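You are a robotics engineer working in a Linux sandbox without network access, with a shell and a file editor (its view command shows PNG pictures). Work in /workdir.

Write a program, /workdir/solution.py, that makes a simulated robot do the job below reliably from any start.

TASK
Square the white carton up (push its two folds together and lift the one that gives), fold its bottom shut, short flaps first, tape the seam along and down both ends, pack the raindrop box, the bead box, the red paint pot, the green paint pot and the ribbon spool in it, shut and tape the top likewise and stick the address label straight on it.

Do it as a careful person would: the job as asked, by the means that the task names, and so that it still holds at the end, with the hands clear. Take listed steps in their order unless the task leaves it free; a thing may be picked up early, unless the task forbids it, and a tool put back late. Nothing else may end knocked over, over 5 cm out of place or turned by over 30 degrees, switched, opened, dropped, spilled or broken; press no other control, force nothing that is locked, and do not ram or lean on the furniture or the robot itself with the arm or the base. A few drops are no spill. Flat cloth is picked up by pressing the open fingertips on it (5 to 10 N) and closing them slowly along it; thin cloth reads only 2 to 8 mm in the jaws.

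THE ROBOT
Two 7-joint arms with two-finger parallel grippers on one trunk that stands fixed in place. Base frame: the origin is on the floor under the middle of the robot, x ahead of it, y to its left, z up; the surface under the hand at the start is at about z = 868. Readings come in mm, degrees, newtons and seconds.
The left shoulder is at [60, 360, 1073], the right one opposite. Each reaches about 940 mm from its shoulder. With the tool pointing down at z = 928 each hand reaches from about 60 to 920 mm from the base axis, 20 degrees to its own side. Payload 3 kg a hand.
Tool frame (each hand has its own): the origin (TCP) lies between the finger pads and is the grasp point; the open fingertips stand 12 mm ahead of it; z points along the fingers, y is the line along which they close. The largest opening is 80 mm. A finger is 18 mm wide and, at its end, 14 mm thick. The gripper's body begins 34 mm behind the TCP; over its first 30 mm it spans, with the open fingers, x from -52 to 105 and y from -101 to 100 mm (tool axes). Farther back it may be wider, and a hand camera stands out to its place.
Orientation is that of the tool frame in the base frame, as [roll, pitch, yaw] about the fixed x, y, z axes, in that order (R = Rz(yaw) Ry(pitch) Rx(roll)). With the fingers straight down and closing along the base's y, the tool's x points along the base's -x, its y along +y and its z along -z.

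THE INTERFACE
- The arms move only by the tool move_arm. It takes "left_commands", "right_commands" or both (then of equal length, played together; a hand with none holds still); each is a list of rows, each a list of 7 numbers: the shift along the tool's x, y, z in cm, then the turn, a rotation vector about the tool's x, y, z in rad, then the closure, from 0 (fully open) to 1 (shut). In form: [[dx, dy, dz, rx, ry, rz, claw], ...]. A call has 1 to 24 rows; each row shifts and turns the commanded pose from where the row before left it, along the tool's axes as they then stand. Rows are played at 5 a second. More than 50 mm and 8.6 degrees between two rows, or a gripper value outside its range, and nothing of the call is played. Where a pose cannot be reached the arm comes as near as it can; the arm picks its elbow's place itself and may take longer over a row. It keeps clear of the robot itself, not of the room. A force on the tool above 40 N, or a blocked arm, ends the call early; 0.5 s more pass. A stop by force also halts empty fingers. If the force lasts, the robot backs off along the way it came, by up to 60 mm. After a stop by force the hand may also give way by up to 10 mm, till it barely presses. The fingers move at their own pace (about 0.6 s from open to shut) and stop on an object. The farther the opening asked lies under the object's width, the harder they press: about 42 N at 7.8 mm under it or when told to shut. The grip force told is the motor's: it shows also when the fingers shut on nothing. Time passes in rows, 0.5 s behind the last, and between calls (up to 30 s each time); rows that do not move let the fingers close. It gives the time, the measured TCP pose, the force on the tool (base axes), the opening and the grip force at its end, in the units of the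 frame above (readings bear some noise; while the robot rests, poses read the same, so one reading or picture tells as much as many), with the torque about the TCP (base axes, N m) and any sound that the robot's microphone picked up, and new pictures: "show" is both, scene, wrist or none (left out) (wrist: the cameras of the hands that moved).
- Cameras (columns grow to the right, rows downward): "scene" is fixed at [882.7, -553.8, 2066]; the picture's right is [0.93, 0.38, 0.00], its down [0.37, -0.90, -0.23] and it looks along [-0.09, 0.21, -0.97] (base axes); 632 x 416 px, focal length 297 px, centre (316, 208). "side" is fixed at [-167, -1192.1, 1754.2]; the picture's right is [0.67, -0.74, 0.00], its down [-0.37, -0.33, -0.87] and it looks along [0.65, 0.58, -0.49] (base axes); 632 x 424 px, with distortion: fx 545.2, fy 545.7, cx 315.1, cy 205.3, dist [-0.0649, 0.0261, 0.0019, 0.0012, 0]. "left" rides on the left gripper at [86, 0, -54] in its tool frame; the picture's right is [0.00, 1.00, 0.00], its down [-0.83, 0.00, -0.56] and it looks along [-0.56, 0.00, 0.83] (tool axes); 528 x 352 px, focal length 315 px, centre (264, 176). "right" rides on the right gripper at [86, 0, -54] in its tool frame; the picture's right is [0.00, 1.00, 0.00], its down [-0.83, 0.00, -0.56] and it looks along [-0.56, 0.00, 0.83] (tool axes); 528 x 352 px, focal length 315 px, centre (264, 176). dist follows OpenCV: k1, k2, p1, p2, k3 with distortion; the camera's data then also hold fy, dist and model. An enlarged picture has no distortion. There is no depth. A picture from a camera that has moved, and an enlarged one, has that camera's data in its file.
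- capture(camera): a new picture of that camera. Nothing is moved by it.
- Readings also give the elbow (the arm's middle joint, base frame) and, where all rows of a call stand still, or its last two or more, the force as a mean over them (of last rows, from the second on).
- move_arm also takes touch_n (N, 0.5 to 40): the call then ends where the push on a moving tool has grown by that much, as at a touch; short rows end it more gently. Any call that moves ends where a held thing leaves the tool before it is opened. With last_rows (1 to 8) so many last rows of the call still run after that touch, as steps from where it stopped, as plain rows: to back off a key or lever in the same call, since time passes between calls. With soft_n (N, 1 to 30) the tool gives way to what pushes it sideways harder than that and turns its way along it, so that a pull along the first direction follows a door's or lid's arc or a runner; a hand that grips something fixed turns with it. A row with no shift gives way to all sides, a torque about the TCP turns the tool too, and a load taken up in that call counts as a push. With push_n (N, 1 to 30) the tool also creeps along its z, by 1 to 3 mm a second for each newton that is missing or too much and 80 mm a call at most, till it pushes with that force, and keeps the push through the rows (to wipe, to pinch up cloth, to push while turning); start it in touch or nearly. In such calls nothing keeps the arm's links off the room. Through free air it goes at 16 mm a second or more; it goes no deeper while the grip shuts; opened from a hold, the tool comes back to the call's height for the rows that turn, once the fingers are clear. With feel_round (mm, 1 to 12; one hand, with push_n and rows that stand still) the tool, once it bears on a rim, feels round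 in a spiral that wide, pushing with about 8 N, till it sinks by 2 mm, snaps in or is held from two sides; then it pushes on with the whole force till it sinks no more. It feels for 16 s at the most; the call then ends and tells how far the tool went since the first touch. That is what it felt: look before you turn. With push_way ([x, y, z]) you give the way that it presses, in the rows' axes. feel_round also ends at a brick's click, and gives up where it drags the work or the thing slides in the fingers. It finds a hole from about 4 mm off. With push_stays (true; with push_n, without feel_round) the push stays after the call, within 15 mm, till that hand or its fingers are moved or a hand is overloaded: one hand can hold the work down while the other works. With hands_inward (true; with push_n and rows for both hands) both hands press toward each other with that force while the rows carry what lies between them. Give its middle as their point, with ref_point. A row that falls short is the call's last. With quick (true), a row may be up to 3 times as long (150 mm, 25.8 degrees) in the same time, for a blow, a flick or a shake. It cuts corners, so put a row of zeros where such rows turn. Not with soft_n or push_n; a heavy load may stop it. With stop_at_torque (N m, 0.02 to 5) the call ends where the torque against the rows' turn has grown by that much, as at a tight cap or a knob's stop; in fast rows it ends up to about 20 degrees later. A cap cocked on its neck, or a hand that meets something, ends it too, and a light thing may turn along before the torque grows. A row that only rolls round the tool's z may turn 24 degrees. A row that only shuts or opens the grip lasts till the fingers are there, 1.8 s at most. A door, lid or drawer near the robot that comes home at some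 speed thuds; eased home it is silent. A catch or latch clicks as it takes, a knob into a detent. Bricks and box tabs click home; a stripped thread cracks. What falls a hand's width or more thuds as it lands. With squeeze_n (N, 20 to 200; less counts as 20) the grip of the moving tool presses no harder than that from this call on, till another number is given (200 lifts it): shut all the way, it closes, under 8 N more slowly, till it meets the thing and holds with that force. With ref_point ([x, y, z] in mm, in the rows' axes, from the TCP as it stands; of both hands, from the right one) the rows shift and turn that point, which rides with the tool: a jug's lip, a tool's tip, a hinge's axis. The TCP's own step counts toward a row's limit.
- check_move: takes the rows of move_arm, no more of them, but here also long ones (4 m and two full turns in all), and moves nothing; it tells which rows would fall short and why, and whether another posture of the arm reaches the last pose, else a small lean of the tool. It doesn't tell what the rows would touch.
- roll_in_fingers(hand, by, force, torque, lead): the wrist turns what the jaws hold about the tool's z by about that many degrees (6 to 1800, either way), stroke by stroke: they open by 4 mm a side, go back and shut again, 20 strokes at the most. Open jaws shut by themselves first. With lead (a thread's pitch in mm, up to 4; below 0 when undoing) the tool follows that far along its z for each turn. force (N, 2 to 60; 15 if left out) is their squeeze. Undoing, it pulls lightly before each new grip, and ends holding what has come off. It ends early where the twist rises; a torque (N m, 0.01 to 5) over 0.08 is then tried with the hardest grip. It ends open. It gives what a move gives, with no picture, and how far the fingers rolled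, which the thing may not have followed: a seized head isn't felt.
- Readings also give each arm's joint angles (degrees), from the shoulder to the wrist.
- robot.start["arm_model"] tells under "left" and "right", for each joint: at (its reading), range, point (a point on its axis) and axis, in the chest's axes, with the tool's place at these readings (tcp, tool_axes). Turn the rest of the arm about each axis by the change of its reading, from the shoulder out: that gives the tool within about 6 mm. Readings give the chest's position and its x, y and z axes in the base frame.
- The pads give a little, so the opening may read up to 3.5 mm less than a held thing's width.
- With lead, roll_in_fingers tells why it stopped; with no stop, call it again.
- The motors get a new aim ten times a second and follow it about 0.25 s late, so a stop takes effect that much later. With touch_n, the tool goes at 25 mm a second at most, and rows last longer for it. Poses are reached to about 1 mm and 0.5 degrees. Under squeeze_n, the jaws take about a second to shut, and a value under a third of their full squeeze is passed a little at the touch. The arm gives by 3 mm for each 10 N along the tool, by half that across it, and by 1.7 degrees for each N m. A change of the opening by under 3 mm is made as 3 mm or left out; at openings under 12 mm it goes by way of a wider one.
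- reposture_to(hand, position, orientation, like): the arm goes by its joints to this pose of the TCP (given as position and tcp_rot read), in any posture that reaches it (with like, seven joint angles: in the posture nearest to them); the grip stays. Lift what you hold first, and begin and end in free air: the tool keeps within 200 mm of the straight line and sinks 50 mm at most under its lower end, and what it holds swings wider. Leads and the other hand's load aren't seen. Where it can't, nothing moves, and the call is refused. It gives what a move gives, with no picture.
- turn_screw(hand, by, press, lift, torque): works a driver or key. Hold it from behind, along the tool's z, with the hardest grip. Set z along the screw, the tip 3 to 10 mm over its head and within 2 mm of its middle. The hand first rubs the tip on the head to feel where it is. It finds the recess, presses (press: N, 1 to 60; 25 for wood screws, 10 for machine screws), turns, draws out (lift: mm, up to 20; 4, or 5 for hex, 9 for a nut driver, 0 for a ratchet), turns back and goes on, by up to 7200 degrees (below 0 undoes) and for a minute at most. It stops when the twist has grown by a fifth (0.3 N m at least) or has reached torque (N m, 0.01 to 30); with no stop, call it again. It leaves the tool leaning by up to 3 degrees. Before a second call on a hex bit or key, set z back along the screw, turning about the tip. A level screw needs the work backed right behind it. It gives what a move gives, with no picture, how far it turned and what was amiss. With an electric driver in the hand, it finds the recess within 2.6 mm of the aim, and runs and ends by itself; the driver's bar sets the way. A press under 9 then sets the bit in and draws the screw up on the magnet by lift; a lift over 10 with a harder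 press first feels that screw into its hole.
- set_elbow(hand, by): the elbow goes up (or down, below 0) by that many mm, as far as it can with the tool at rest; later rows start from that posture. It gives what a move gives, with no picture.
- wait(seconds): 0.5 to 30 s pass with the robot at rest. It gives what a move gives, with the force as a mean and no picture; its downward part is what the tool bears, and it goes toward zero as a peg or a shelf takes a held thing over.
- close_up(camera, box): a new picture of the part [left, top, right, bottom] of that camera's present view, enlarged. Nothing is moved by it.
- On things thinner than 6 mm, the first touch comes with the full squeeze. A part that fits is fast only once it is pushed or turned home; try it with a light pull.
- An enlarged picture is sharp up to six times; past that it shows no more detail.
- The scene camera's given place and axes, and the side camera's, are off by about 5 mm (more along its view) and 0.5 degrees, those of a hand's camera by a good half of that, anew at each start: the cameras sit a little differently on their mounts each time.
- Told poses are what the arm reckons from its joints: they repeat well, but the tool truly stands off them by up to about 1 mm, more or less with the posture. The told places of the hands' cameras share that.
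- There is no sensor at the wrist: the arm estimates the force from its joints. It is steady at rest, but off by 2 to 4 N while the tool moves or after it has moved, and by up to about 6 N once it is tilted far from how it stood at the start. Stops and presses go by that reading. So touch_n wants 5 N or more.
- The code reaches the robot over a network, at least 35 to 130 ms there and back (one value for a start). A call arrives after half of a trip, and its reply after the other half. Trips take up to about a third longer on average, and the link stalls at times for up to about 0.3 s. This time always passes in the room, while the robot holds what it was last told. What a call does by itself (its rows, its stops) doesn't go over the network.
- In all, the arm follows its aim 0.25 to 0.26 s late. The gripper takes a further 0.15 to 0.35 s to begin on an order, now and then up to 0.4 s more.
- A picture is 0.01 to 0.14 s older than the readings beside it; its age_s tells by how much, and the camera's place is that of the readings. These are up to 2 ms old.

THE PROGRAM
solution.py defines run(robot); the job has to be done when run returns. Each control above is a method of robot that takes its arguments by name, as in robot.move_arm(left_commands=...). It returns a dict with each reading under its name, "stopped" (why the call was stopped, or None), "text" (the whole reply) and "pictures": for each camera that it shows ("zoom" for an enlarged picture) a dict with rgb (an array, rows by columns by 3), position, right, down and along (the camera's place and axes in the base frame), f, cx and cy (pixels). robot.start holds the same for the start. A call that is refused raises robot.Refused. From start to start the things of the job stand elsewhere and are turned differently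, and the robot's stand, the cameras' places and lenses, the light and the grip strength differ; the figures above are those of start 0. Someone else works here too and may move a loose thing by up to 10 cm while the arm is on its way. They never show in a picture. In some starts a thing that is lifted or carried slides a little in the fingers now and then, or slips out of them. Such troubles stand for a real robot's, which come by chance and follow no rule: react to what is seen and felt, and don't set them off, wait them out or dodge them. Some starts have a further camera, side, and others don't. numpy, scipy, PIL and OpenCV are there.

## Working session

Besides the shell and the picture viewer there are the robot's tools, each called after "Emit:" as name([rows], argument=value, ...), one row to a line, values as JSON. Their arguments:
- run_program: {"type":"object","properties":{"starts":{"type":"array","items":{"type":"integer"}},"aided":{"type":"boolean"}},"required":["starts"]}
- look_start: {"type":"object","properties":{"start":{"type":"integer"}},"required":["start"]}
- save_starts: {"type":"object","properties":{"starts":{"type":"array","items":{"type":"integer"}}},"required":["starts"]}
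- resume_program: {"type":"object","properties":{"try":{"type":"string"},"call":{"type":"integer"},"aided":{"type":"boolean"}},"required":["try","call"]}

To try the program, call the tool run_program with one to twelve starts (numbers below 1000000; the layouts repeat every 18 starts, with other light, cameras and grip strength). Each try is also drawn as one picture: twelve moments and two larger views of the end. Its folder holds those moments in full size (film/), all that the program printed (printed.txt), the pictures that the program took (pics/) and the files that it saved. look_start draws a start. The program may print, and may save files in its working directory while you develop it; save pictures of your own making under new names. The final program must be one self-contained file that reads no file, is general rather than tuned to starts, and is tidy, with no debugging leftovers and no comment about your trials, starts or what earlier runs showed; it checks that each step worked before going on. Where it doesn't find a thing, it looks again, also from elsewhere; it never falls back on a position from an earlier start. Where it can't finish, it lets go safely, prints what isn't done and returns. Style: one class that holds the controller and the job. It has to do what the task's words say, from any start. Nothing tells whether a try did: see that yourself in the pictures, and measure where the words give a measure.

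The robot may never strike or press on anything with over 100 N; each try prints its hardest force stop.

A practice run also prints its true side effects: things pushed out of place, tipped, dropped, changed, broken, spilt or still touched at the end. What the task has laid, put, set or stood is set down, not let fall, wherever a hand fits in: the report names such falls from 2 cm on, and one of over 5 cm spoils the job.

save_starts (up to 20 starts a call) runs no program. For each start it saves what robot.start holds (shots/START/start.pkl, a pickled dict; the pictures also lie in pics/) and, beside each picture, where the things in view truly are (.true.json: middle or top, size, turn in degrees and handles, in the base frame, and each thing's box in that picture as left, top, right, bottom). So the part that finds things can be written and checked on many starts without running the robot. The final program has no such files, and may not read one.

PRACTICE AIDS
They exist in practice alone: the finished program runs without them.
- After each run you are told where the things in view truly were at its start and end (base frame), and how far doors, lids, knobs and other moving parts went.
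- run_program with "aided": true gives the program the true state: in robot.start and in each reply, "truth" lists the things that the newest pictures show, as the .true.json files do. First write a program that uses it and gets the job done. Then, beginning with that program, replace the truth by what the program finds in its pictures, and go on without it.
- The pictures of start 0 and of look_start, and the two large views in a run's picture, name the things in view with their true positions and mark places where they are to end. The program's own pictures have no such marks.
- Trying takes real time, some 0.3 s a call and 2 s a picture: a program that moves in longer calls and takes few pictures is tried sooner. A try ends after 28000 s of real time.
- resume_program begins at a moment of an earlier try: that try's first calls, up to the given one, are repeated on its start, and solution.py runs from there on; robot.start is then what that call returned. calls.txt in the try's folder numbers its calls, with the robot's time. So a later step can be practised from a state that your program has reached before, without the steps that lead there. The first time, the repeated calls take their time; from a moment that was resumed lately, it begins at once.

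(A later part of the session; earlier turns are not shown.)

Emit:
run_program(starts=[26,34,39,40,41,32,36,43,45,47], aided=true)

```text
start 26: the program ran to its end; ended at 400 s after 247 calls; force stops 0; side effects: none; picture: runs/080_start26/film.png
truly, at the start (base frame, mm): white carton middle [560.0, -280.0, 870.0], turned -90.0 degrees; raindrop box middle [450.0, 10.0, 884.0], turned -150.0 degrees; white carton inside top [520.0, -280.0, 971.0], turned -90.0 degrees; bead box middle [606.0, -15.0, 885.0], turned -148.0 degrees; red paint pot middle [426.0, 121.0, 890.0], turned 10.0 degrees; green paint pot middle [607.0, 82.0, 890.0], turned 20.0 degrees; ribbon spool middle [508.0, 117.0, 881.0], turned 32.0 degrees; address label middle [708.0, -50.0, 943.0], turned -90.0 degrees; white carton left bottom flap middle [468.0, -265.0, 877.0], turned to 0.0 degrees (shut 90.0, open 0.0); white carton front bottom flap middle [464.0, -280.0, 870.0], turned to 0.0 degrees (shut 90.0, open 0.0); white carton back bottom flap middle [464.0, -480.0, 881.0], turned to 0.0 degrees (shut 90.0, open 0.0); white carton right bottom flap middle [468.0, -495.0, 873.0], turned to -0.0 degrees (shut 90.0, open 0.0); white carton left wall middle [560.0, -265.0, 877.0], turned to 2.0 degrees (shut 90.0, open 0.0); white carton back wall middle [560.0, -480.0, 881.0], turned to 178.0 degrees (shut 90.0, open 0.0); white carton right wall middle [560.0, -495.0, 873.0], turned to 2.0 degrees (shut 90.0, open 0.0); label feeder middle [731.0, -50.0, 905.0], turned -90.0 degrees
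truly, at the end (base frame, mm): white carton middle [396.0, -269.0, 1014.0], turned -87.0 degrees; raindrop box middle [416.0, 15.0, 884.0], turned -90.0 degrees; white carton inside top [497.0, -265.0, 1054.0], turned -87.0 degrees; bead box middle [522.0, 17.0, 885.0], turned -180.0 degrees; red paint pot middle [426.0, 121.0, 890.0], turned 10.0 degrees; green paint pot middle [607.0, 82.0, 890.0], turned 20.0 degrees; ribbon spool middle [508.0, 117.0, 881.0], turned 32.0 degrees; address label middle [708.0, -50.0, 943.0], turned -90.0 degrees; white carton right bottom flap middle [502.0, -387.0, 1107.0], turned to -0.0 degrees (shut 90.0, open 0.0); white carton front bottom flap middle [396.0, -269.0, 1111.0], turned to 0.1 degrees (shut 90.0, open 0.0); white carton right wall middle [503.0, -387.0, 1014.0], turned to 87.0 degrees (shut 90.0, open 0.0); white carton back bottom flap middle [599.0, -270.0, 1111.0], turned to 0.1 degrees (shut 90.0, open 0.0); white carton right top flap middle [502.0, -387.0, 922.0], turned to -0.0 degrees (shut 90.0, open 0.0); white carton left bottom flap middle [492.0, -153.0, 1107.0], turned to 0.0 degrees (shut 90.0, open 0.0); white carton back wall middle [599.0, -270.0, 1014.0], turned to 93.0 degrees (shut 90.0, open 0.0); white carton front top flap middle [396.0, -269.0, 918.0], turned to 0.5 degrees (shut 90.0, open 0.0)
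truly, parts that move: white carton left bottom flap turns from 90 (shut) to 0 (open) degrees: 0 at the start, 0 to 0 on the way, 0 at the end; white carton front bottom flap turns from 90 (shut) to 0 (open) degrees: 0 at the start, 0 to 0.1 on the way, 0.1 at the end; white carton back bottom flap turns from 90 (shut) to 0 (open) degrees: 0 at the start, 0 to 0.1 on the way, 0.1 at the end; white carton right bottom flap turns from 90 (shut) to 0 (open) degrees: -0 at the start, -0 to -0 on the way, -0 at the end; white carton left wall turns from 90 (shut) to 0 (open) degrees: 2 at the start, 2 to 89.6 on the way, 87 at the end; white carton back wall turns from 90 (shut) to 0 (open) degrees: 178 at the start, 90.4 to 178 on the way, 93 at the end; white carton right wall turns from 90 (shut) to 0 (open) degrees: 2 at the start, 2 to 89.6 on the way, 87 at the end; white carton back top flap turns from 90 (shut) to 0 (open) degrees: 0 at the start, 0 to 0.1 on the way, 0.1 at the end
STUCK shut could not set the carton square in its place

start 34: the program ran to its end; ended at 521 s after 308 calls; force stops 0; side effects: none; picture: runs/080_start34/film.png
truly, at the start (base frame, mm): white carton middle [659.0, -290.0, 870.0], turned -108.0 degrees; raindrop box middle [674.0, 168.0, 884.0], turned -52.0 degrees; white carton inside top [622.0, -278.0, 971.0], turned -108.0 degrees; bead box middle [566.0, 32.0, 885.0], turned 126.0 degrees; red paint pot middle [486.0, -194.0, 890.0], turned -109.0 degrees; green paint pot middle [567.0, -48.0, 890.0], turned -76.0 degrees; ribbon spool middle [653.0, -52.0, 881.0], turned -156.0 degrees; address label middle [805.0, -77.0, 943.0], turned -84.0 degrees; white carton left bottom flap middle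 [576.0, -247.0, 877.0], turned to 0.0 degrees (shut 90.0, open 0.0); white carton front bottom flap middle [568.0, -261.0, 870.0], turned to 0.0 degrees (shut 90.0, open 0.0); white carton back bottom flap middle [506.0, -451.0, 881.0], turned to 0.0 degrees (shut 90.0, open 0.0); white carton right bottom flap middle [505.0, -466.0, 873.0], turned to -0.0 degrees (shut 90.0, open 0.0); white carton left wall middle [664.0, -276.0, 877.0], turned to 2.0 degrees (shut 90.0, open 0.0); white carton back wall middle [598.0, -480.0, 881.0], turned to 178.0 degrees (shut 90.0, open 0.0); white carton right wall middle [593.0, -495.0, 873.0], turned to 2.0 degrees (shut 90.0, open 0.0); white carton left top flap middle [752.0, -304.0, 877.0], turned to 0.0 degrees (shut 90.0, open 0.0)
truly, at the end (base frame, mm): white carton middle [446.0, -235.0, 1014.0], turned -89.0 degrees; raindrop box middle [674.0, 168.0, 884.0], turned -52.0 degrees; white carton inside top [548.0, -232.0, 1054.0], turned -89.0 degrees; bead box middle [465.0, 46.0, 885.0], turned 90.0 degrees; red paint pot middle [529.0, 137.0, 890.0], turned -107.0 degrees; green paint pot middle [574.0, 47.0, 890.0], turned -75.0 degrees; ribbon spool middle [658.0, 48.0, 881.0], turned -156.0 degrees; address label middle [805.0, -77.0, 943.0], turned -84.0 degrees; white carton right bottom flap middle [551.0, -351.0, 1107.0], turned to -0.0 degrees (shut 90.0, open 0.0); white carton front bottom flap middle [446.0, -235.0, 1111.0], turned to 0.1 degrees (shut 90.0, open 0.0); white carton right wall middle [551.0, -351.0, 1014.0], turned to 88.5 degrees (shut 90.0, open 0.0); white carton right top flap middle [551.0, -351.0, 922.0], turned to -0.0 degrees (shut 90.0, open 0.0); white carton back bottom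 flap middle [650.0, -235.0, 1111.0], turned to 0.0 degrees (shut 90.0, open 0.0); white carton front top flap middle [447.0, -235.0, 918.0], turned to 1.0 degrees (shut 90.0, open 0.0); white carton left bottom flap middle [546.0, -118.0, 1107.0], turned to 0.0 degrees (shut 90.0, open 0.0); open cardboard box middle [717.0, 478.0, 988.0], turned -87.0 degrees
truly, parts that move: white carton left bottom flap turns from 90 (shut) to 0 (open) degrees: 0 at the start, 0 to 0 on the way, 0 at the end; white carton front bottom flap turns from 90 (shut) to 0 (open) degrees: 0 at the start, 0 to 0.1 on the way, 0.1 at the end; white carton back bottom flap turns from 90 (shut) to 0 (open) degrees: 0 at the start, 0 to 0 on the way, 0 at the end; white carton right bottom flap turns from 90 (shut) to 0 (open) degrees: -0 at the start, -0 to -0 on the way, -0 at the end; white carton left wall turns from 90 (shut) to 0 (open) degrees: 2 at the start, 2 to 89.3 on the way, 88.5 at the end; white carton back wall turns from 90 (shut) to 0 (open) degrees: 178 at the start, 90.7 to 178 on the way, 91.5 at the end; white carton right wall turns from 90 (shut) to 0 (open) degrees: 2 at the start, 2 to 89.3 on the way, 88.5 at the end; white carton left top flap turns from 90 (shut) to 0 (open) degrees: 0 at the start, 0 to 0 on the way, 0 at the end
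STUCK shut could not set the carton square in its place

start 39: the program ran to its end; ended at 415 s after 230 calls; force stops 0; side effects: none; picture: runs/080_start39/film.png
truly, at the start (base frame, mm): raindrop box middle [646.0, -61.0, 884.0], turned -24.0 degrees; white carton inside top [571.0, -243.0, 971.0], turned -93.0 degrees; bead box middle [727.0, 41.0, 885.0], turned -145.0 degrees; red paint pot middle [523.0, -15.0, 890.0], turned -58.0 degrees; green paint pot middle [520.0, 229.0, 890.0], turned -169.0 degrees; ribbon spool middle [517.0, 145.0, 881.0], turned -143.0 degrees; address label middle [816.0, -88.0, 943.0], turned -86.0 degrees; white carton back bottom flap middle [504.0, -440.0, 881.0], turned to 0.0 degrees (shut 90.0, open 0.0); white carton left bottom flap middle [519.0, -225.0, 877.0], turned to 0.0 degrees (shut 90.0, open 0.0); white carton right bottom flap middle [507.0, -455.0, 873.0], turned to -0.0 degrees (shut 90.0, open 0.0); white carton front bottom flap middle [514.0, -240.0, 870.0], turned to 0.0 degrees (shut 90.0, open 0.0); white carton back wall middle [600.0, -445.0, 881.0], turned to 178.0 degrees (shut 90.0, open 0.0); white carton left wall middle [611.0, -230.0, 877.0], turned to 2.0 degrees (shut 90.0, open 0.0); white carton back top flap middle [696.0, -449.0, 881.0], turned to 0.0 degrees (shut 90.0, open 0.0); white carton left top flap middle [703.0, -235.0, 877.0], turned to 0.0 degrees (shut 90.0, open 0.0); white carton front top flap middle [707.0, -250.0, 870.0], turned to 0.0 degrees (shut 90.0, open 0.0)
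truly, at the end (base frame, mm): white carton middle [440.0, -235.0, 1014.0], turned -88.0 degrees; raindrop box middle [571.0, 46.0, 884.0], turned -90.0 degrees; white carton inside top [542.0, -232.0, 1054.0], turned -88.0 degrees; bead box middle [727.0, 41.0, 885.0], turned -145.0 degrees; red paint pot middle [468.0, 31.0, 890.0], turned -58.0 degrees; green paint pot middle [520.0, 229.0, 890.0], turned -169.0 degrees; ribbon spool middle [517.0, 145.0, 881.0], turned -143.0 degrees; address label middle [816.0, -88.0, 943.0], turned -86.0 degrees; white carton right bottom flap middle [545.0, -352.0, 1107.0], turned to 0.0 degrees (shut 90.0, open 0.0); white carton front bottom flap middle [440.0, -235.0, 1111.0], turned to 0.1 degrees (shut 90.0, open 0.0); white carton right wall middle [546.0, -352.0, 1014.0], turned to 88.1 degrees (shut 90.0, open 0.0); white carton right top flap middle [545.0, -352.0, 922.0], turned to -0.0 degrees (shut 90.0, open 0.0); white carton back bottom flap middle [644.0, -235.0, 1111.0], turned to 0.0 degrees (shut 90.0, open 0.0); white carton front top flap middle [441.0, -235.0, 918.0], turned to 1.2 degrees (shut 90.0, open 0.0); white carton left bottom flap middle [539.0, -118.0, 1107.0], turned to 0.0 degrees (shut 90.0, open 0.0); white carton back wall middle [644.0, -235.0, 1014.0], turned to 91.9 degrees (shut 90.0, open 0.0)
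truly, parts that move: white carton back bottom flap turns from 90 (shut) to 0 (open) degrees: 0 at the start, 0 to 0 on the way, 0 at the end; white carton left bottom flap turns from 90 (shut) to 0 (open) degrees: 0 at the start, 0 to 0 on the way, 0 at the end; white carton right bottom flap turns from 90 (shut) to 0 (open) degrees: -0 at the start, -0 to -0 on the way, 0 at the end; white carton front bottom flap turns from 90 (shut) to 0 (open) degrees: 0 at the start, 0 to 0.1 on the way, 0.1 at the end; white carton back wall turns from 90 (shut) to 0 (open) degrees: 178 at the start, 90 to 178 on the way, 91.9 at the end; white carton left wall turns from 90 (shut) to 0 (open) degrees: 2 at the start, 2 to 90 on the way, 88.1 at the end; white carton back top flap turns from 90 (shut) to 0 (open) degrees: 0 at the start, 0 to 0 on the way, 0 at the end; white carton left top flap turns from 90 (shut) to 0 (open) degrees: 0 at the start, 0 to 0 on the way, 0 at the end
STUCK shut could not set the carton square in its place

start 40: the program ran to its end; ended at 453 s after 267 calls; force stops 0; side effects: none; picture: runs/080_start40/film.png
truly, at the start (base frame, mm): white carton middle [543.0, -219.0, 870.0], turned -70.0 degrees; raindrop box middle [488.0, 1.0, 884.0], turned 112.0 degrees; white carton inside top [506.0, -233.0, 971.0], turned -70.0 degrees; bead box middle [730.0, 78.0, 885.0], turned -44.0 degrees; red paint pot middle [597.0, -11.0, 890.0], turned 131.0 degrees; green paint pot middle [773.0, -174.0, 890.0], turned -84.0 degrees; ribbon spool middle [619.0, 100.0, 881.0], turned -98.0 degrees; address label middle [754.0, -50.0, 943.0], turned -90.0 degrees; white carton back bottom flap middle [523.0, -440.0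, 881.0], turned to 0.0 degrees (shut 90.0, open 0.0); white carton right bottom flap middle [532.0, -453.0, 873.0], turned to -0.0 degrees (shut 90.0, open 0.0); white carton back wall middle [613.0, -407.0, 881.0], turned to 178.0 degrees (shut 90.0, open 0.0); white carton left bottom flap middle [452.0, -237.0, 877.0], turned to 0.0 degrees (shut 90.0, open 0.0); white carton front bottom flap middle [453.0, -253.0, 870.0], turned to 0.0 degrees (shut 90.0, open 0.0); white carton left wall middle [538.0, -205.0, 877.0], turned to 2.0 degrees (shut 90.0, open 0.0); label feeder middle [777.0, -50.0, 905.0], turned -90.0 degrees; white carton back top flap middle [704.0, -373.0, 881.0], turned to 0.0 degrees (shut 90.0, open 0.0)
truly, at the end (base frame, mm): white carton middle [446.0, -226.0, 1014.0], turned -89.0 degrees; raindrop box middle [467.0, 45.0, 884.0], turned 90.0 degrees; white carton inside top [548.0, -225.0, 1054.0], turned -89.0 degrees; bead box middle [730.0, 78.0, 885.0], turned -44.0 degrees; red paint pot middle [466.0, 140.0, 890.0], turned -137.0 degrees; green paint pot middle [556.0, 199.0, 890.0], turned 7.0 degrees; ribbon spool middle [619.0, 100.0, 881.0], turned -98.0 degrees; address label middle [754.0, -50.0, 943.0], turned -90.0 degrees; white carton right bottom flap middle [549.0, -342.0, 1107.0], turned to -0.0 degrees (shut 90.0, open 0.0); white carton front bottom flap middle [446.0, -226.0, 1111.0], turned to 0.0 degrees (shut 90.0, open 0.0); white carton right wall middle [549.0, -342.0, 1014.0], turned to 89.5 degrees (shut 90.0, open 0.0); white carton right top flap middle [549.0, -342.0, 922.0], turned to -0.0 degrees (shut 90.0, open 0.0); white carton back bottom flap middle [650.0, -225.0, 1111.0], turned to 0.0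 degrees (shut 90.0, open 0.0); white carton front top flap middle [447.0, -226.0, 918.0], turned to 1.5 degrees (shut 90.0, open 0.0); open cardboard box middle [717.0, 478.0, 988.0], turned -87.0 degrees; white carton left bottom flap middle [546.0, -109.0, 1107.0], turned to 0.0 degrees (shut 90.0, open 0.0)
truly, parts that move: white carton back bottom flap turns from 90 (shut) to 0 (open) degrees: 0 at the start, 0 to 0 on the way, 0 at the end; white carton right bottom flap turns from 90 (shut) to 0 (open) degrees: -0 at the start, -0 to -0 on the way, -0 at the end; white carton back wall turns from 90 (shut) to 0 (open) degrees: 178 at the start, 90.1 to 178 on the way, 90.5 at the end; white carton left bottom flap turns from 90 (shut) to 0 (open) degrees: 0 at the start, 0 to 0 on the way, 0 at the end; white carton front bottom flap turns from 90 (shut) to 0 (open) degrees: 0 at the start, 0 to 0 on the way, 0 at the end; white carton left wall turns from 90 (shut) to 0 (open) degrees: 2 at the start, 2 to 89.9 on the way, 89.5 at the end; white carton back top flap turns from 90 (shut) to 0 (open) degrees: 0 at the start, -0.2 to 0 on the way, -0.2 at the end; white carton left top flap turns from 90 (shut) to 0 (open) degrees: 0 at the start, 0 to 0 on the way, 0 at the end
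STUCK shut could not set the carton square in its place

start 41: the program ran to its end; ended at 401 s after 225 calls; force stops 0; side effects: none; picture: runs/080_start41/film.png
truly, at the start (base frame, mm): raindrop box middle [563.0, -57.0, 884.0], turned 42.0 degrees; white carton inside top [518.0, -240.0, 971.0], turned -89.0 degrees; bead box middle [551.0, 173.0, 885.0], turned 36.0 degrees; red paint pot middle [422.0, -64.0, 890.0], turned -17.0 degrees; green paint pot middle [499.0, 43.0, 890.0], turned 160.0 degrees; ribbon spool middle [631.0, 45.0, 881.0], turned 176.0 degrees; address label middle [730.0, 11.0, 943.0], turned -106.0 degrees; white carton back top flap middle [659.0, -436.0, 881.0], turned to 0.0 degrees (shut 90.0, open 0.0); white carton back wall middle [562.0, -438.0, 881.0], turned to 178.0 degrees (shut 90.0, open 0.0); white carton left top flap middle [649.0, -221.0, 877.0], turned to 0.0 degrees (shut 90.0, open 0.0); white carton front top flap middle [654.0, -236.0, 870.0], turned to 0.0 degrees (shut 90.0, open 0.0); white carton left wall middle [557.0, -223.0, 877.0], turned to 2.0 degrees (shut 90.0, open 0.0); white carton right wall middle [563.0, -454.0, 873.0], turned to 2.0 degrees (shut 90.0, open 0.0); white carton back bottom flap middle [466.0, -441.0, 881.0], turned to 0.0 degrees (shut 90.0, open 0.0); white carton left bottom flap middle [465.0, -226.0, 877.0], turned to 0.0 degrees (shut 90.0, open 0.0); white carton front bottom flap middle [461.0, -241.0, 870.0], turned to 0.0 degrees (shut 90.0, open 0.0)
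truly, at the end (base frame, mm): white carton middle [388.0, -200.0, 1014.0], turned -90.0 degrees; raindrop box middle [415.0, 135.0, 884.0], turned 90.0 degrees; white carton inside top [490.0, -199.0, 1054.0], turned -90.0 degrees; bead box middle [551.0, 173.0, 885.0], turned 36.0 degrees; red paint pot middle [417.0, 45.0, 890.0], turned -16.0 degrees; green paint pot middle [499.0, 52.0, 890.0], turned 163.0 degrees; ribbon spool middle [631.0, 45.0, 881.0], turned 176.0 degrees; address label middle [730.0, 11.0, 943.0], turned -106.0 degrees; white carton right bottom flap middle [490.0, -317.0, 1107.0], turned to -0.0 degrees (shut 90.0, open 0.0); white carton right wall middle [491.0, -317.0, 1014.0], turned to 89.4 degrees (shut 90.0, open 0.0); white carton front bottom flap middle [388.0, -200.0, 1111.0], turned to 0.1 degrees (shut 90.0, open 0.0); white carton right top flap middle [490.0, -317.0, 922.0], turned to -0.0 degrees (shut 90.0, open 0.0); white carton back bottom flap middle [592.0, -201.0, 1111.0], turned to 0.0 degrees (shut 90.0, open 0.0); open cardboard box middle [667.0, 528.0, 988.0], turned -87.0 degrees; white carton back wall middle [592.0, -201.0, 1014.0], turned to 90.6 degrees (shut 90.0, open 0.0); red tape gun middle [564.0, -631.0, 897.0], turned 14.0 degrees
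truly, parts that move: white carton back top flap turns from 90 (shut) to 0 (open) degrees: 0 at the start, 0 to 0 on the way, -0 at the end; white carton back wall turns from 90 (shut) to 0 (open) degrees: 178 at the start, 89.3 to 178 on the way, 90.6 at the end; white carton left top flap turns from 90 (shut) to 0 (open) degrees: 0 at the start, 0 to 0 on the way, 0 at the end; white carton front top flap turns from 90 (shut) to 0 (open) degrees: 0 at the start, 0 to 0.4 on the way, 0.4 at the end; white carton left wall turns from 90 (shut) to 0 (open) degrees: 2 at the start, 2 to 90.7 on the way, 89.4 at the end; white carton right wall turns from 90 (shut) to 0 (open) degrees: 2 at the start, 2 to 90.7 on the way, 89.4 at the end; white carton back bottom flap turns from 90 (shut) to 0 (open) degrees: 0 at the start, 0 to 0 on the way, 0 at the end; white carton left bottom flap turns from 90 (shut) to 0 (open) degrees: 0 at the start, 0 to 0 on the way, 0 at the end
STUCK shut could not set the carton square in its place

start 32: the program ran to its end; ended at 401 s after 231 calls; force stops 0; side effects: none; picture: runs/080_start32/film.png
truly, at the start (base frame, mm): white carton middle [587.0, -229.0, 870.0], turned -91.0 degrees; raindrop box middle [644.0, -29.0, 884.0], turned -102.0 degrees; white carton inside top [547.0, -228.0, 971.0], turned -91.0 degrees; bead box middle [668.0, 90.0, 885.0], turned -113.0 degrees; red paint pot middle [536.0, -44.0, 890.0], turned -139.0 degrees; green paint pot middle [614.0, 173.0, 890.0], turned 144.0 degrees; ribbon spool middle [482.0, 42.0, 881.0], turned 22.0 degrees; address label middle [786.0, -31.0, 943.0], turned -118.0 degrees; white carton back bottom flap middle [486.0, -427.0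, 881.0], turned to 0.0 degrees (shut 90.0, open 0.0); white carton right bottom flap middle [490.0, -442.0, 873.0], turned to -0.0 degrees (shut 90.0, open 0.0); white carton back wall middle [583.0, -429.0, 881.0], turned to 178.0 degrees (shut 90.0, open 0.0); white carton right wall middle [582.0, -444.0, 873.0], turned to 2.0 degrees (shut 90.0, open 0.0); white carton left bottom flap middle [495.0, -212.0, 877.0], turned to 0.0 degrees (shut 90.0, open 0.0); white carton front bottom flap middle [490.0, -227.0, 870.0], turned to 0.0 degrees (shut 90.0, open 0.0); white carton left wall middle [587.0, -214.0, 877.0], turned to 2.0 degrees (shut 90.0, open 0.0); white carton back top flap middle [679.0, -431.0, 881.0], turned to 0.0 degrees (shut 90.0, open 0.0)
truly, at the end (base frame, mm): white carton middle [442.0, -201.0, 1014.0], turned -89.0 degrees; raindrop box middle [468.0, 135.0, 884.0], turned -90.0 degrees; white carton inside top [544.0, -199.0, 1054.0], turned -89.0 degrees; bead box middle [668.0, 90.0, 885.0], turned -113.0 degrees; red paint pot middle [575.0, 45.0, 890.0], turned -138.0 degrees; green paint pot middle [614.0, 173.0, 890.0], turned 144.0 degrees; ribbon spool middle [482.0, 42.0, 881.0], turned 22.0 degrees; address label middle [786.0, -31.0, 943.0], turned -118.0 degrees; white carton right bottom flap middle [546.0, -318.0, 1107.0], turned to -0.0 degrees (shut 90.0, open 0.0); white carton front bottom flap middle [442.0, -201.0, 1111.0], turned to 0.1 degrees (shut 90.0, open 0.0); white carton right wall middle [546.0, -318.0, 1014.0], turned to 88.9 degrees (shut 90.0, open 0.0); white carton right top flap middle [546.0, -318.0, 922.0], turned to -0.0 degrees (shut 90.0, open 0.0); white carton back bottom flap middle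 [646.0, -201.0, 1111.0], turned to 0.0 degrees (shut 90.0, open 0.0); white carton front top flap middle [443.0, -201.0, 918.0], turned to 0.6 degrees (shut 90.0, open 0.0); open cardboard box middle [717.0, 528.0, 988.0], turned -87.0 degrees; white carton back wall middle [646.0, -201.0, 1014.0], turned to 91.1 degrees (shut 90.0, open 0.0)
truly, parts that move: white carton back bottom flap turns from 90 (shut) to 0 (open) degrees: 0 at the start, 0 to 0 on the way, 0 at the end; white carton right bottom flap turns from 90 (shut) to 0 (open) degrees: -0 at the start, -0 to -0 on the way, -0 at the end; white carton back wall turns from 90 (shut) to 0 (open) degrees: 178 at the start, 90.2 to 178 on the way, 91.1 at the end; white carton right wall turns from 90 (shut) to 0 (open) degrees: 2 at the start, 2 to 89.8 on the way, 88.9 at the end; white carton left bottom flap turns from 90 (shut) to 0 (open) degrees: 0 at the start, 0 to 0 on the way, 0 at the end; white carton front bottom flap turns from 90 (shut) to 0 (open) degrees: 0 at the start, 0 to 0.1 on the way, 0.1 at the end; white carton left wall turns from 90 (shut) to 0 (open) degrees: 2 at the start, 2 to 89.8 on the way, 88.9 at the end; white carton back top flap turns from 90 (shut) to 0 (open) degrees: 0 at the start, 0 to 0.2 on the way, 0.2 at the end
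STUCK shut could not set the carton square in its place

start 36: the program ran to its end; ended at 412 s after 237 calls; force stops 0; side effects: none; picture: runs/080_start36/film.png
truly, at the start (base frame, mm): raindrop box middle [727.0, -8.0, 884.0], turned -114.0 degrees; white carton inside top [670.0, -180.0, 971.0], turned -90.0 degrees; bead box middle [681.0, 227.0, 885.0], turned -100.0 degrees; red paint pot middle [606.0, 247.0, 890.0], turned -168.0 degrees; green paint pot middle [767.0, 183.0, 890.0], turned 91.0 degrees; ribbon spool middle [631.0, -23.0, 881.0], turned -124.0 degrees; address label middle [858.0, 50.0, 943.0], turned -90.0 degrees; white carton left bottom flap middle [618.0, -165.0, 877.0], turned to 0.0 degrees (shut 90.0, open 0.0); white carton back bottom flap middle [614.0, -380.0, 881.0], turned to 0.0 degrees (shut 90.0, open 0.0); white carton front bottom flap middle [614.0, -180.0, 870.0], turned to 0.0 degrees (shut 90.0, open 0.0); white carton right bottom flap middle [618.0, -395.0, 873.0], turned to -0.0 degrees (shut 90.0, open 0.0); white carton left wall middle [710.0, -165.0, 877.0], turned to 2.0 degrees (shut 90.0, open 0.0); white carton back wall middle [710.0, -380.0, 881.0], turned to 178.0 degrees (shut 90.0, open 0.0); white carton right wall middle [710.0, -395.0, 873.0], turned to 2.0 degrees (shut 90.0, open 0.0); white carton left top flap middle [802.0, -165.0, 877.0], turned to 0.0 degrees (shut 90.0, open 0.0); white carton back top flap middle [806.0, -380.0, 881.0], turned to 0.0 degrees (shut 90.0, open 0.0)
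truly, at the end (base frame, mm): white carton middle [544.0, -117.0, 1014.0], turned -91.0 degrees; raindrop box middle [573.0, 180.0, 884.0], turned 0.0 degrees; white carton inside top [646.0, -118.0, 1054.0], turned -91.0 degrees; bead box middle [681.0, 227.0, 885.0], turned -100.0 degrees; red paint pot middle [606.0, 247.0, 890.0], turned -168.0 degrees; green paint pot middle [767.0, 183.0, 890.0], turned 91.0 degrees; ribbon spool middle [630.0, 165.0, 881.0], turned -124.0 degrees; address label middle [858.0, 50.0, 943.0], turned -90.0 degrees; white carton right bottom flap middle [644.0, -233.0, 1107.0], turned to -0.0 degrees (shut 90.0, open 0.0); white carton front bottom flap middle [544.0, -117.0, 1111.0], turned to 0.0 degrees (shut 90.0, open 0.0); white carton right wall middle [644.0, -233.0, 1014.0], turned to 90.9 degrees (shut 90.0, open 0.0)
truly, parts that move: white carton left bottom flap turns from 90 (shut) to 0 (open) degrees: 0 at the start, 0 to 0 on the way, 0 at the end; white carton back bottom flap turns from 90 (shut) to 0 (open) degrees: 0 at the start, 0 to 0 on the way, 0 at the end; white carton front bottom flap turns from 90 (shut) to 0 (open) degrees: 0 at the start, 0 to 0 on the way, 0 at the end; white carton right bottom flap turns from 90 (shut) to 0 (open) degrees: -0 at the start, -0 to -0 on the way, -0 at the end; white carton left wall turns from 90 (shut) to 0 (open) degrees: 2 at the start, 2 to 91.6 on the way, 90.9 at the end; white carton back wall turns from 90 (shut) to 0 (open) degrees: 178 at the start, 88.4 to 178 on the way, 89.1 at the end; white carton right wall turns from 90 (shut) to 0 (open) degrees: 2 at the start, 2 to 91.6 on the way, 90.9 at the end; white carton left top flap turns from 90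 (shut) to 0 (open) degrees: 0 at the start, 0 to 0 on the way, 0 at the end
STUCK shut could not set the carton square in its place

start 43: the program ran to its end; ended at 344 s after 206 calls; force stops 0; side effects: none; picture: runs/080_start43/film.png
truly, at the start (base frame, mm): white carton middle [660.0, -130.0, 870.0], turned -90.0 degrees; raindrop box middle [650.0, 55.0, 884.0], turned -87.0 degrees; white carton inside top [620.0, -130.0, 971.0], turned -90.0 degrees; bead box middle [719.0, 172.0, 885.0], turned 91.0 degrees; red paint pot middle [608.0, 285.0, 890.0], turned 53.0 degrees; green paint pot middle [545.0, 125.0, 890.0], turned -90.0 degrees; ribbon spool middle [645.0, 167.0, 881.0], turned -178.0 degrees; address label middle [808.0, 100.0, 943.0], turned -90.0 degrees; white carton back bottom flap middle [564.0, -330.0, 881.0], turned to 0.0 degrees (shut 90.0, open 0.0); white carton right bottom flap middle [567.0, -345.0, 873.0], turned to -0.0 degrees (shut 90.0, open 0.0); white carton left bottom flap middle [568.0, -115.0, 877.0], turned to 0.0 degrees (shut 90.0, open 0.0); white carton front bottom flap middle [564.0, -130.0, 870.0], turned to 0.0 degrees (shut 90.0, open 0.0); white carton back wall middle [660.0, -330.0, 881.0], turned to 178.0 degrees (shut 90.0, open 0.0); white carton right wall middle [660.0, -345.0, 873.0], turned to 2.0 degrees (shut 90.0, open 0.0); white carton left wall middle [660.0, -115.0, 877.0], turned to 2.0 degrees (shut 90.0, open 0.0); white carton back top flap middle [756.0, -330.0, 881.0], turned to 0.0 degrees (shut 90.0, open 0.0)
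truly, at the end (base frame, mm): white carton middle [489.0, -131.0, 1014.0], turned -91.0 degrees; raindrop box middle [515.0, 239.0, 884.0], turned 180.0 degrees; white carton inside top [591.0, -133.0, 1054.0], turned -91.0 degrees; bead box middle [719.0, 172.0, 885.0], turned 91.0 degrees; red paint pot middle [608.0, 285.0, 890.0], turned 53.0 degrees; green paint pot middle [545.0, 125.0, 890.0], turned -90.0 degrees; ribbon spool middle [645.0, 167.0, 881.0], turned -178.0 degrees; address label middle [808.0, 100.0, 943.0], turned -90.0 degrees; white carton right bottom flap middle [588.0, -247.0, 1107.0], turned to -0.0 degrees (shut 90.0, open 0.0); white carton right wall middle [588.0, -247.0, 1014.0], turned to 91.4 degrees (shut 90.0, open 0.0); white carton front bottom flap middle [489.0, -131.0, 1111.0], turned to 0.1 degrees (shut 90.0, open 0.0); white carton right top flap middle [588.0, -247.0, 922.0], turned to -0.0 degrees (shut 90.0, open 0.0)
truly, parts that move: white carton back bottom flap turns from 90 (shut) to 0 (open) degrees: 0 at the start, 0 to 0 on the way, 0 at the end; white carton right bottom flap turns from 90 (shut) to 0 (open) degrees: -0 at the start, -0 to -0 on the way, -0 at the end; white carton left bottom flap turns from 90 (shut) to 0 (open) degrees: 0 at the start, 0 to 0 on the way, 0 at the end; white carton front bottom flap turns from 90 (shut) to 0 (open) degrees: 0 at the start, 0 to 0.1 on the way, 0.1 at the end; white carton back wall turns from 90 (shut) to 0 (open) degrees: 178 at the start, 88 to 178 on the way, 88.6 at the end; white carton right wall turns from 90 (shut) to 0 (open) degrees: 2 at the start, 2 to 92 on the way, 91.4 at the end; white carton left wall turns from 90 (shut) to 0 (open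) degrees: 2 at the start, 2 to 92 on the way, 91.4 at the end; white carton back top flap turns from 90 (shut) to 0 (open) degrees: 0 at the start, -0.4 to 0 on the way, -0.4 at the end
STUCK shut could not set the carton square in its place

start 45: the program ran to its end; ended at 405 s after 255 calls; force stops 0; side effects: none; picture: runs/080_start45/film.png
truly, at the start (base frame, mm): white carton middle [725.0, -197.0, 870.0], turned -104.0 degrees; raindrop box middle [730.0, 9.0, 884.0], turned 17.0 degrees; white carton inside top [687.0, -187.0, 971.0], turned -104.0 degrees; bead box middle [701.0, 164.0, 885.0], turned -5.0 degrees; red paint pot middle [647.0, 241.0, 890.0], turned 9.0 degrees; green paint pot middle [520.0, 59.0, 890.0], turned 46.0 degrees; ribbon spool middle [606.0, 117.0, 881.0], turned -147.0 degrees; address label middle [871.0, -29.0, 943.0], turned -88.0 degrees; white carton back bottom flap middle [582.0, -366.0, 881.0], turned to 0.0 degrees (shut 90.0, open 0.0); white carton right bottom flap middle [582.0, -382.0, 873.0], turned to -0.0 degrees (shut 90.0, open 0.0); white carton front bottom flap middle [632.0, -173.0, 870.0], turned to 0.0 degrees (shut 90.0, open 0.0); white carton left bottom flap middle [640.0, -159.0, 877.0], turned to 0.0 degrees (shut 90.0, open 0.0); white carton back wall middle [676.0, -390.0, 881.0], turned to 178.0 degrees (shut 90.0, open 0.0); white carton right wall middle [672.0, -405.0, 873.0], turned to 2.0 degrees (shut 90.0, open 0.0); white carton left wall middle [729.0, -182.0, 877.0], turned to 2.0 degrees (shut 90.0, open 0.0); white carton back top flap middle [769.0, -414.0, 881.0], turned to 0.0 degrees (shut 90.0, open 0.0)
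truly, at the end (base frame, mm): white carton middle [495.0, -176.0, 1014.0], turned -88.0 degrees; raindrop box middle [519.0, 211.0, 884.0], turned 90.0 degrees; white carton inside top [597.0, -173.0, 1054.0], turned -88.0 degrees; bead box middle [701.0, 164.0, 885.0], turned -5.0 degrees; red paint pot middle [647.0, 241.0, 890.0], turned 9.0 degrees; green paint pot middle [520.0, 90.0, 890.0], turned 45.0 degrees; ribbon spool middle [606.0, 117.0, 881.0], turned -147.0 degrees; address label middle [871.0, -29.0, 943.0], turned -88.0 degrees; white carton right bottom flap middle [600.0, -293.0, 1107.0], turned to -0.0 degrees (shut 90.0, open 0.0); white carton front bottom flap middle [495.0, -176.0, 1111.0], turned to 0.1 degrees (shut 90.0, open 0.0); white carton right wall middle [600.0, -293.0, 1014.0], turned to 88.0 degrees (shut 90.0, open 0.0); white carton right top flap middle [600.0, -293.0, 922.0], turned to -0.0 degrees (shut 90.0, open 0.0)
truly, parts that move: white carton back bottom flap turns from 90 (shut) to 0 (open) degrees: 0 at the start, 0 to 0 on the way, 0 at the end; white carton right bottom flap turns from 90 (shut) to 0 (open) degrees: -0 at the start, -0 to -0 on the way, -0 at the end; white carton front bottom flap turns from 90 (shut) to 0 (open) degrees: 0 at the start, 0 to 0.1 on the way, 0.1 at the end; white carton left bottom flap turns from 90 (shut) to 0 (open) degrees: 0 at the start, 0 to 0 on the way, 0 at the end; white carton back wall turns from 90 (shut) to 0 (open) degrees: 178 at the start, 91.4 to 178 on the way, 92 at the end; white carton right wall turns from 90 (shut) to 0 (open) degrees: 2 at the start, 2 to 88.6 on the way, 88 at the end; white carton left wall turns from 90 (shut) to 0 (open) degrees: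 2 at the start, 2 to 88.6 on the way, 88 at the end; white carton back top flap turns from 90 (shut) to 0 (open) degrees: 0 at the start, -0.2 to 0.1 on the way, -0.2 at the end
STUCK shut could not set the carton square in its place

start 47: the program ran to its end; ended at 426 s after 260 calls; force stops 0; side effects: none; picture: runs/080_start47/film.png
truly, at the start (base frame, mm): white carton middle [660.0, -130.0, 870.0], turned -90.0 degrees; raindrop box middle [707.0, 53.0, 884.0], turned -52.0 degrees; white carton inside top [620.0, -130.0, 971.0], turned -90.0 degrees; bead box middle [682.0, 155.0, 885.0], turned -31.0 degrees; red paint pot middle [522.0, 42.0, 890.0], turned -37.0 degrees; green paint pot middle [527.0, 277.0, 890.0], turned 173.0 degrees; ribbon spool middle [711.0, 240.0, 881.0], turned -138.0 degrees; address label middle [808.0, 100.0, 943.0], turned -90.0 degrees; white carton back bottom flap middle [564.0, -330.0, 881.0], turned to 0.0 degrees (shut 90.0, open 0.0); white carton right bottom flap middle [568.0, -345.0, 873.0], turned to -0.0 degrees (shut 90.0, open 0.0); white carton back wall middle [660.0, -330.0, 881.0], turned to 178.0 degrees (shut 90.0, open 0.0); white carton right wall middle [660.0, -345.0, 873.0], turned to 2.0 degrees (shut 90.0, open 0.0); white carton left bottom flap middle [568.0, -115.0, 877.0], turned to 0.0 degrees (shut 90.0, open 0.0); white carton front bottom flap middle [564.0, -130.0, 870.0], turned to 0.0 degrees (shut 90.0, open 0.0); label feeder middle [831.0, 100.0, 905.0], turned -90.0 degrees; white carton left wall middle [660.0, -115.0, 877.0], turned to 2.0 degrees (shut 90.0, open 0.0)
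truly, at the end (base frame, mm): white carton middle [491.0, -131.0, 1014.0], turned -89.0 degrees; raindrop box middle [516.0, 133.0, 884.0], turned -90.0 degrees; white carton inside top [593.0, -128.0, 1054.0], turned -89.0 degrees; bead box middle [682.0, 155.0, 885.0], turned -31.0 degrees; red paint pot middle [622.0, 238.0, 890.0], turned -38.0 degrees; green paint pot middle [527.0, 277.0, 890.0], turned 173.0 degrees; ribbon spool middle [711.0, 240.0, 881.0], turned -138.0 degrees; address label middle [808.0, 100.0, 943.0], turned -90.0 degrees; white carton right bottom flap middle [596.0, -248.0, 1107.0], turned to -0.0 degrees (shut 90.0, open 0.0); white carton right wall middle [596.0, -248.0, 1014.0], turned to 88.5 degrees (shut 90.0, open 0.0); white carton front bottom flap middle [491.0, -131.0, 1111.0], turned to 0.0 degrees (shut 90.0, open 0.0); white carton right top flap middle [596.0, -248.0, 922.0], turned to -0.0 degrees (shut 90.0, open 0.0)
truly, parts that move: white carton back bottom flap turns from 90 (shut) to 0 (open) degrees: 0 at the start, 0 to 0 on the way, 0 at the end; white carton right bottom flap turns from 90 (shut) to 0 (open) degrees: -0 at the start, -0 to -0 on the way, -0 at the end; white carton back wall turns from 90 (shut) to 0 (open) degrees: 178 at the start, 89 to 178 on the way, 91.5 at the end; white carton right wall turns from 90 (shut) to 0 (open) degrees: 2 at the start, 2 to 91 on the way, 88.5 at the end; white carton left bottom flap turns from 90 (shut) to 0 (open) degrees: 0 at the start, 0 to 0 on the way, 0 at the end; white carton front bottom flap turns from 90 (shut) to 0 (open) degrees: 0 at the start, 0 to 0 on the way, 0 at the end; white carton left wall turns from 90 (shut) to 0 (open) degrees: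 2 at the start, 2 to 91 on the way, 88.5 at the end; white carton back top flap turns from 90 (shut) to 0 (open) degrees: 0 at the start, -0.2 to 0 on the way, -0.2 at the end
STUCK shut could not set the carton square in its place
```

```bash
cd /workdir/dev; ./G 080_start47 shut | head -30; ./T 10 | grep -v "^plan" | cut -c1-170 | head -20
```

```text
== shut t=257.6
261 park.rise R[643 -316 1160] F[-1 0 0] w62 | C[491 -131 1014] y-89 t90 lw88
266 search.park L[380 478 1228] F[0 1 0] w62 R[379 -479 1229] F[-1 0 2] w62 
269 park.reposture R[380 -480 1230] F[0 0 1] w62 q[-13 -39 -4 131 -3 87 -17] e[-73 -335 1370] 
272 search.look L[438 52 1273] F[-3 3 0] w80 R[437 -312 1272] F[-1 0 0] w80 
275 search.park L[379 481 1230] F[1 2 1] w80 R[380 -481 1229] F[-1 -1 2] w80 
SEE carton 2 [-0. -2.9 0.2] (array([592.7, -132.2]), 91.2)
SKEW -1.3 [0. 0. 0. 0.] C[491 -131 1014] y-89 t90 lw88
279 attempt.grip_flaps R[695 -188 1192] F[0 0 1] w44 q[10 19 6 75 -2 85 -74] e[237 -319 1345] 
280 swivel.reposture R[695 -187 1193] F[0 0 0] w44 q[-3 20 24 74 -8 86 -71] e[243 -338 1342] 
282 attempt.grip_flaps R[696 -187 1129] F[-2 0 1] w44 q[-4 19 24 85 -8 76 -71] e[240 -341 1345] 
285 attempt.grip_flaps L[489 -65 1196] F[-1 2 2] w44 q[21 8 25 90 -3 81 -39] e[158 283 1375] SHORT (row 16: the arm would meet the other arm; short by 12.0 mm and 2.0 degrees) 
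NOTE setback a place is out of reach
287 place_carton.withdraw L[488 -64 1201] F[-1 4 -1] w44 SHORT (row 4: the arm would meet the other arm; short by 9.0 mm and 0.0 degrees) 
289 place_carton.withdraw R[695 -187 1188] F[-1 0 0] w44 
292 withdraw.park L[381 480 1231] F[0 1 1] w44 R[380 -480 1229] F[0 0 0] w44 
293 park.reposture R[380 -480 1230] F[-2 -2 0] w44 q[-13 -39 -4 131 -3 87 -17] e[-73 -335 1370] 
297 search.look L[440 49 1272] F[0 2 0] w80 R[441 -314 1271] F[-1 0 1] w80 
300 search.park L[381 480 1230] F[-1 2 1] w80 R[379 -481 1229] F[0 -1 1] w80 
SEE carton 2 [-0.3 -2.6 0.3] (array([592.4, -131.8]), 91.3)
SKEW -1.6 [0. 0. 0. 0.] C[491 -131 1014] y-89 t90 lw88
303 attempt.grip_flaps R[696 -187 1190] F[0 0 1] w44 q[10 19 6 74 -2 86 -74] e[239 -319 1343] 
305 swivel.reposture R[695 -188 1193] F[0 -1 1] w44 q[-3 20 24 74 -8 86 -71] e[244 -337 1342] 
306 attempt.grip_flaps R[696 -187 1129] F[0 0 1] w44 q[-4 19 23 85 -8 76 -71] e[240 -340 1345] 
310 attempt.grip_flaps L[487 -65 1194] F[1 2 0] w44 q[20 8 26 90 -3 82 -39] e[160 283 1374] SHORT (row 16: the arm would meet the other arm; short by 12.0 mm and 2.0 degrees) 
NOTE setback a place is out of reach
312 place_carton.withdraw L[488 -65 1197] F[-1 2 -1] w44 SHORT (row 4: the arm would meet the other arm; short by 11.0 mm and 0.0 degrees) 
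314 place_carton.withdraw R[696 -187 1189] F[-1 0 0] w44 
318 withdraw.park L[380 479 1228] F[-2 2 -3] w44 R[380 -480 1228] F[-1 1 3] w44 
319 park.reposture R[380 -480 1230] F[0 0 1] w44 q[-14 -39 -4 131 -2 87 -17] e[-73 -333 1370] 
## 080_start26
erect SEE red paint pot 1 [-9. 4.2 -0. ] (([417. , 125.2]), 0.0)
erect SEE bead box 1 [2.4 -1.9 2.6] (([524.4, 15.1]), -87.4)
shut SEE carton 2 [0.1 -8.9 -0.1] (([497.6, -272.6]), 92.9)
shut 260 attempt.grip_flaps L[390 -188 1191] F[0 1 1] w44 q[25 19 41 80 -12 85 -17] e[183 241 1351] SHORT (row 18: the arm would meet the other arm; short 
shut NOTE setback a place is out of reach
shut 262 place_carton.withdraw L[390 -188 1191] F[1 2 2] w44 SHORT (row 4: the arm would meet the other arm; short by 15.0 mm and 0.0 degrees) 
shut SEE carton 2 [-0.2 -8.6 -0.3] (([497.4, -272.3]), 92.7)
shut SEE carton 2 [0.2 -8.9 -0.3] (([497.8, -272.6]), 92.7)
shut SEE carton 2 [-0.5 -9. -0.5] (([497. , -272.7]), 92.5)
shut SEE carton 2 [0.1 -9. -0.4] (([497.7, -272.7]), 92.6)
shut SEE carton 2 [-0.3 -8.7 -0.4] (([497.3, -272.4]), 92.6)
shut STUCK shut could not set the carton square in its place
## 080_start32
shut 261 attempt.grip_flaps L[439 -125 1195] F[2 1 0] w44 q[28 10 26 87 -5 82 -30] e[159 265 1369] SHORT (row 16: the arm would meet the other arm; short b
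shut NOTE setback a place is out of reach
shut 262 place_carton.withdraw L[439 -124 1201] F[1 2 1] w44 SHORT (row 4: the arm would meet the other arm; short by 9.0 mm and 0.0 degrees) 
shut STUCK shut could not set the carton square in its place
## 080_start34
erect 29 take.descend L[567 33 915] F[2 -1 0] w61 STOP stopped in row 5 (left hand): the force on the tool changed by as much as was as 
```

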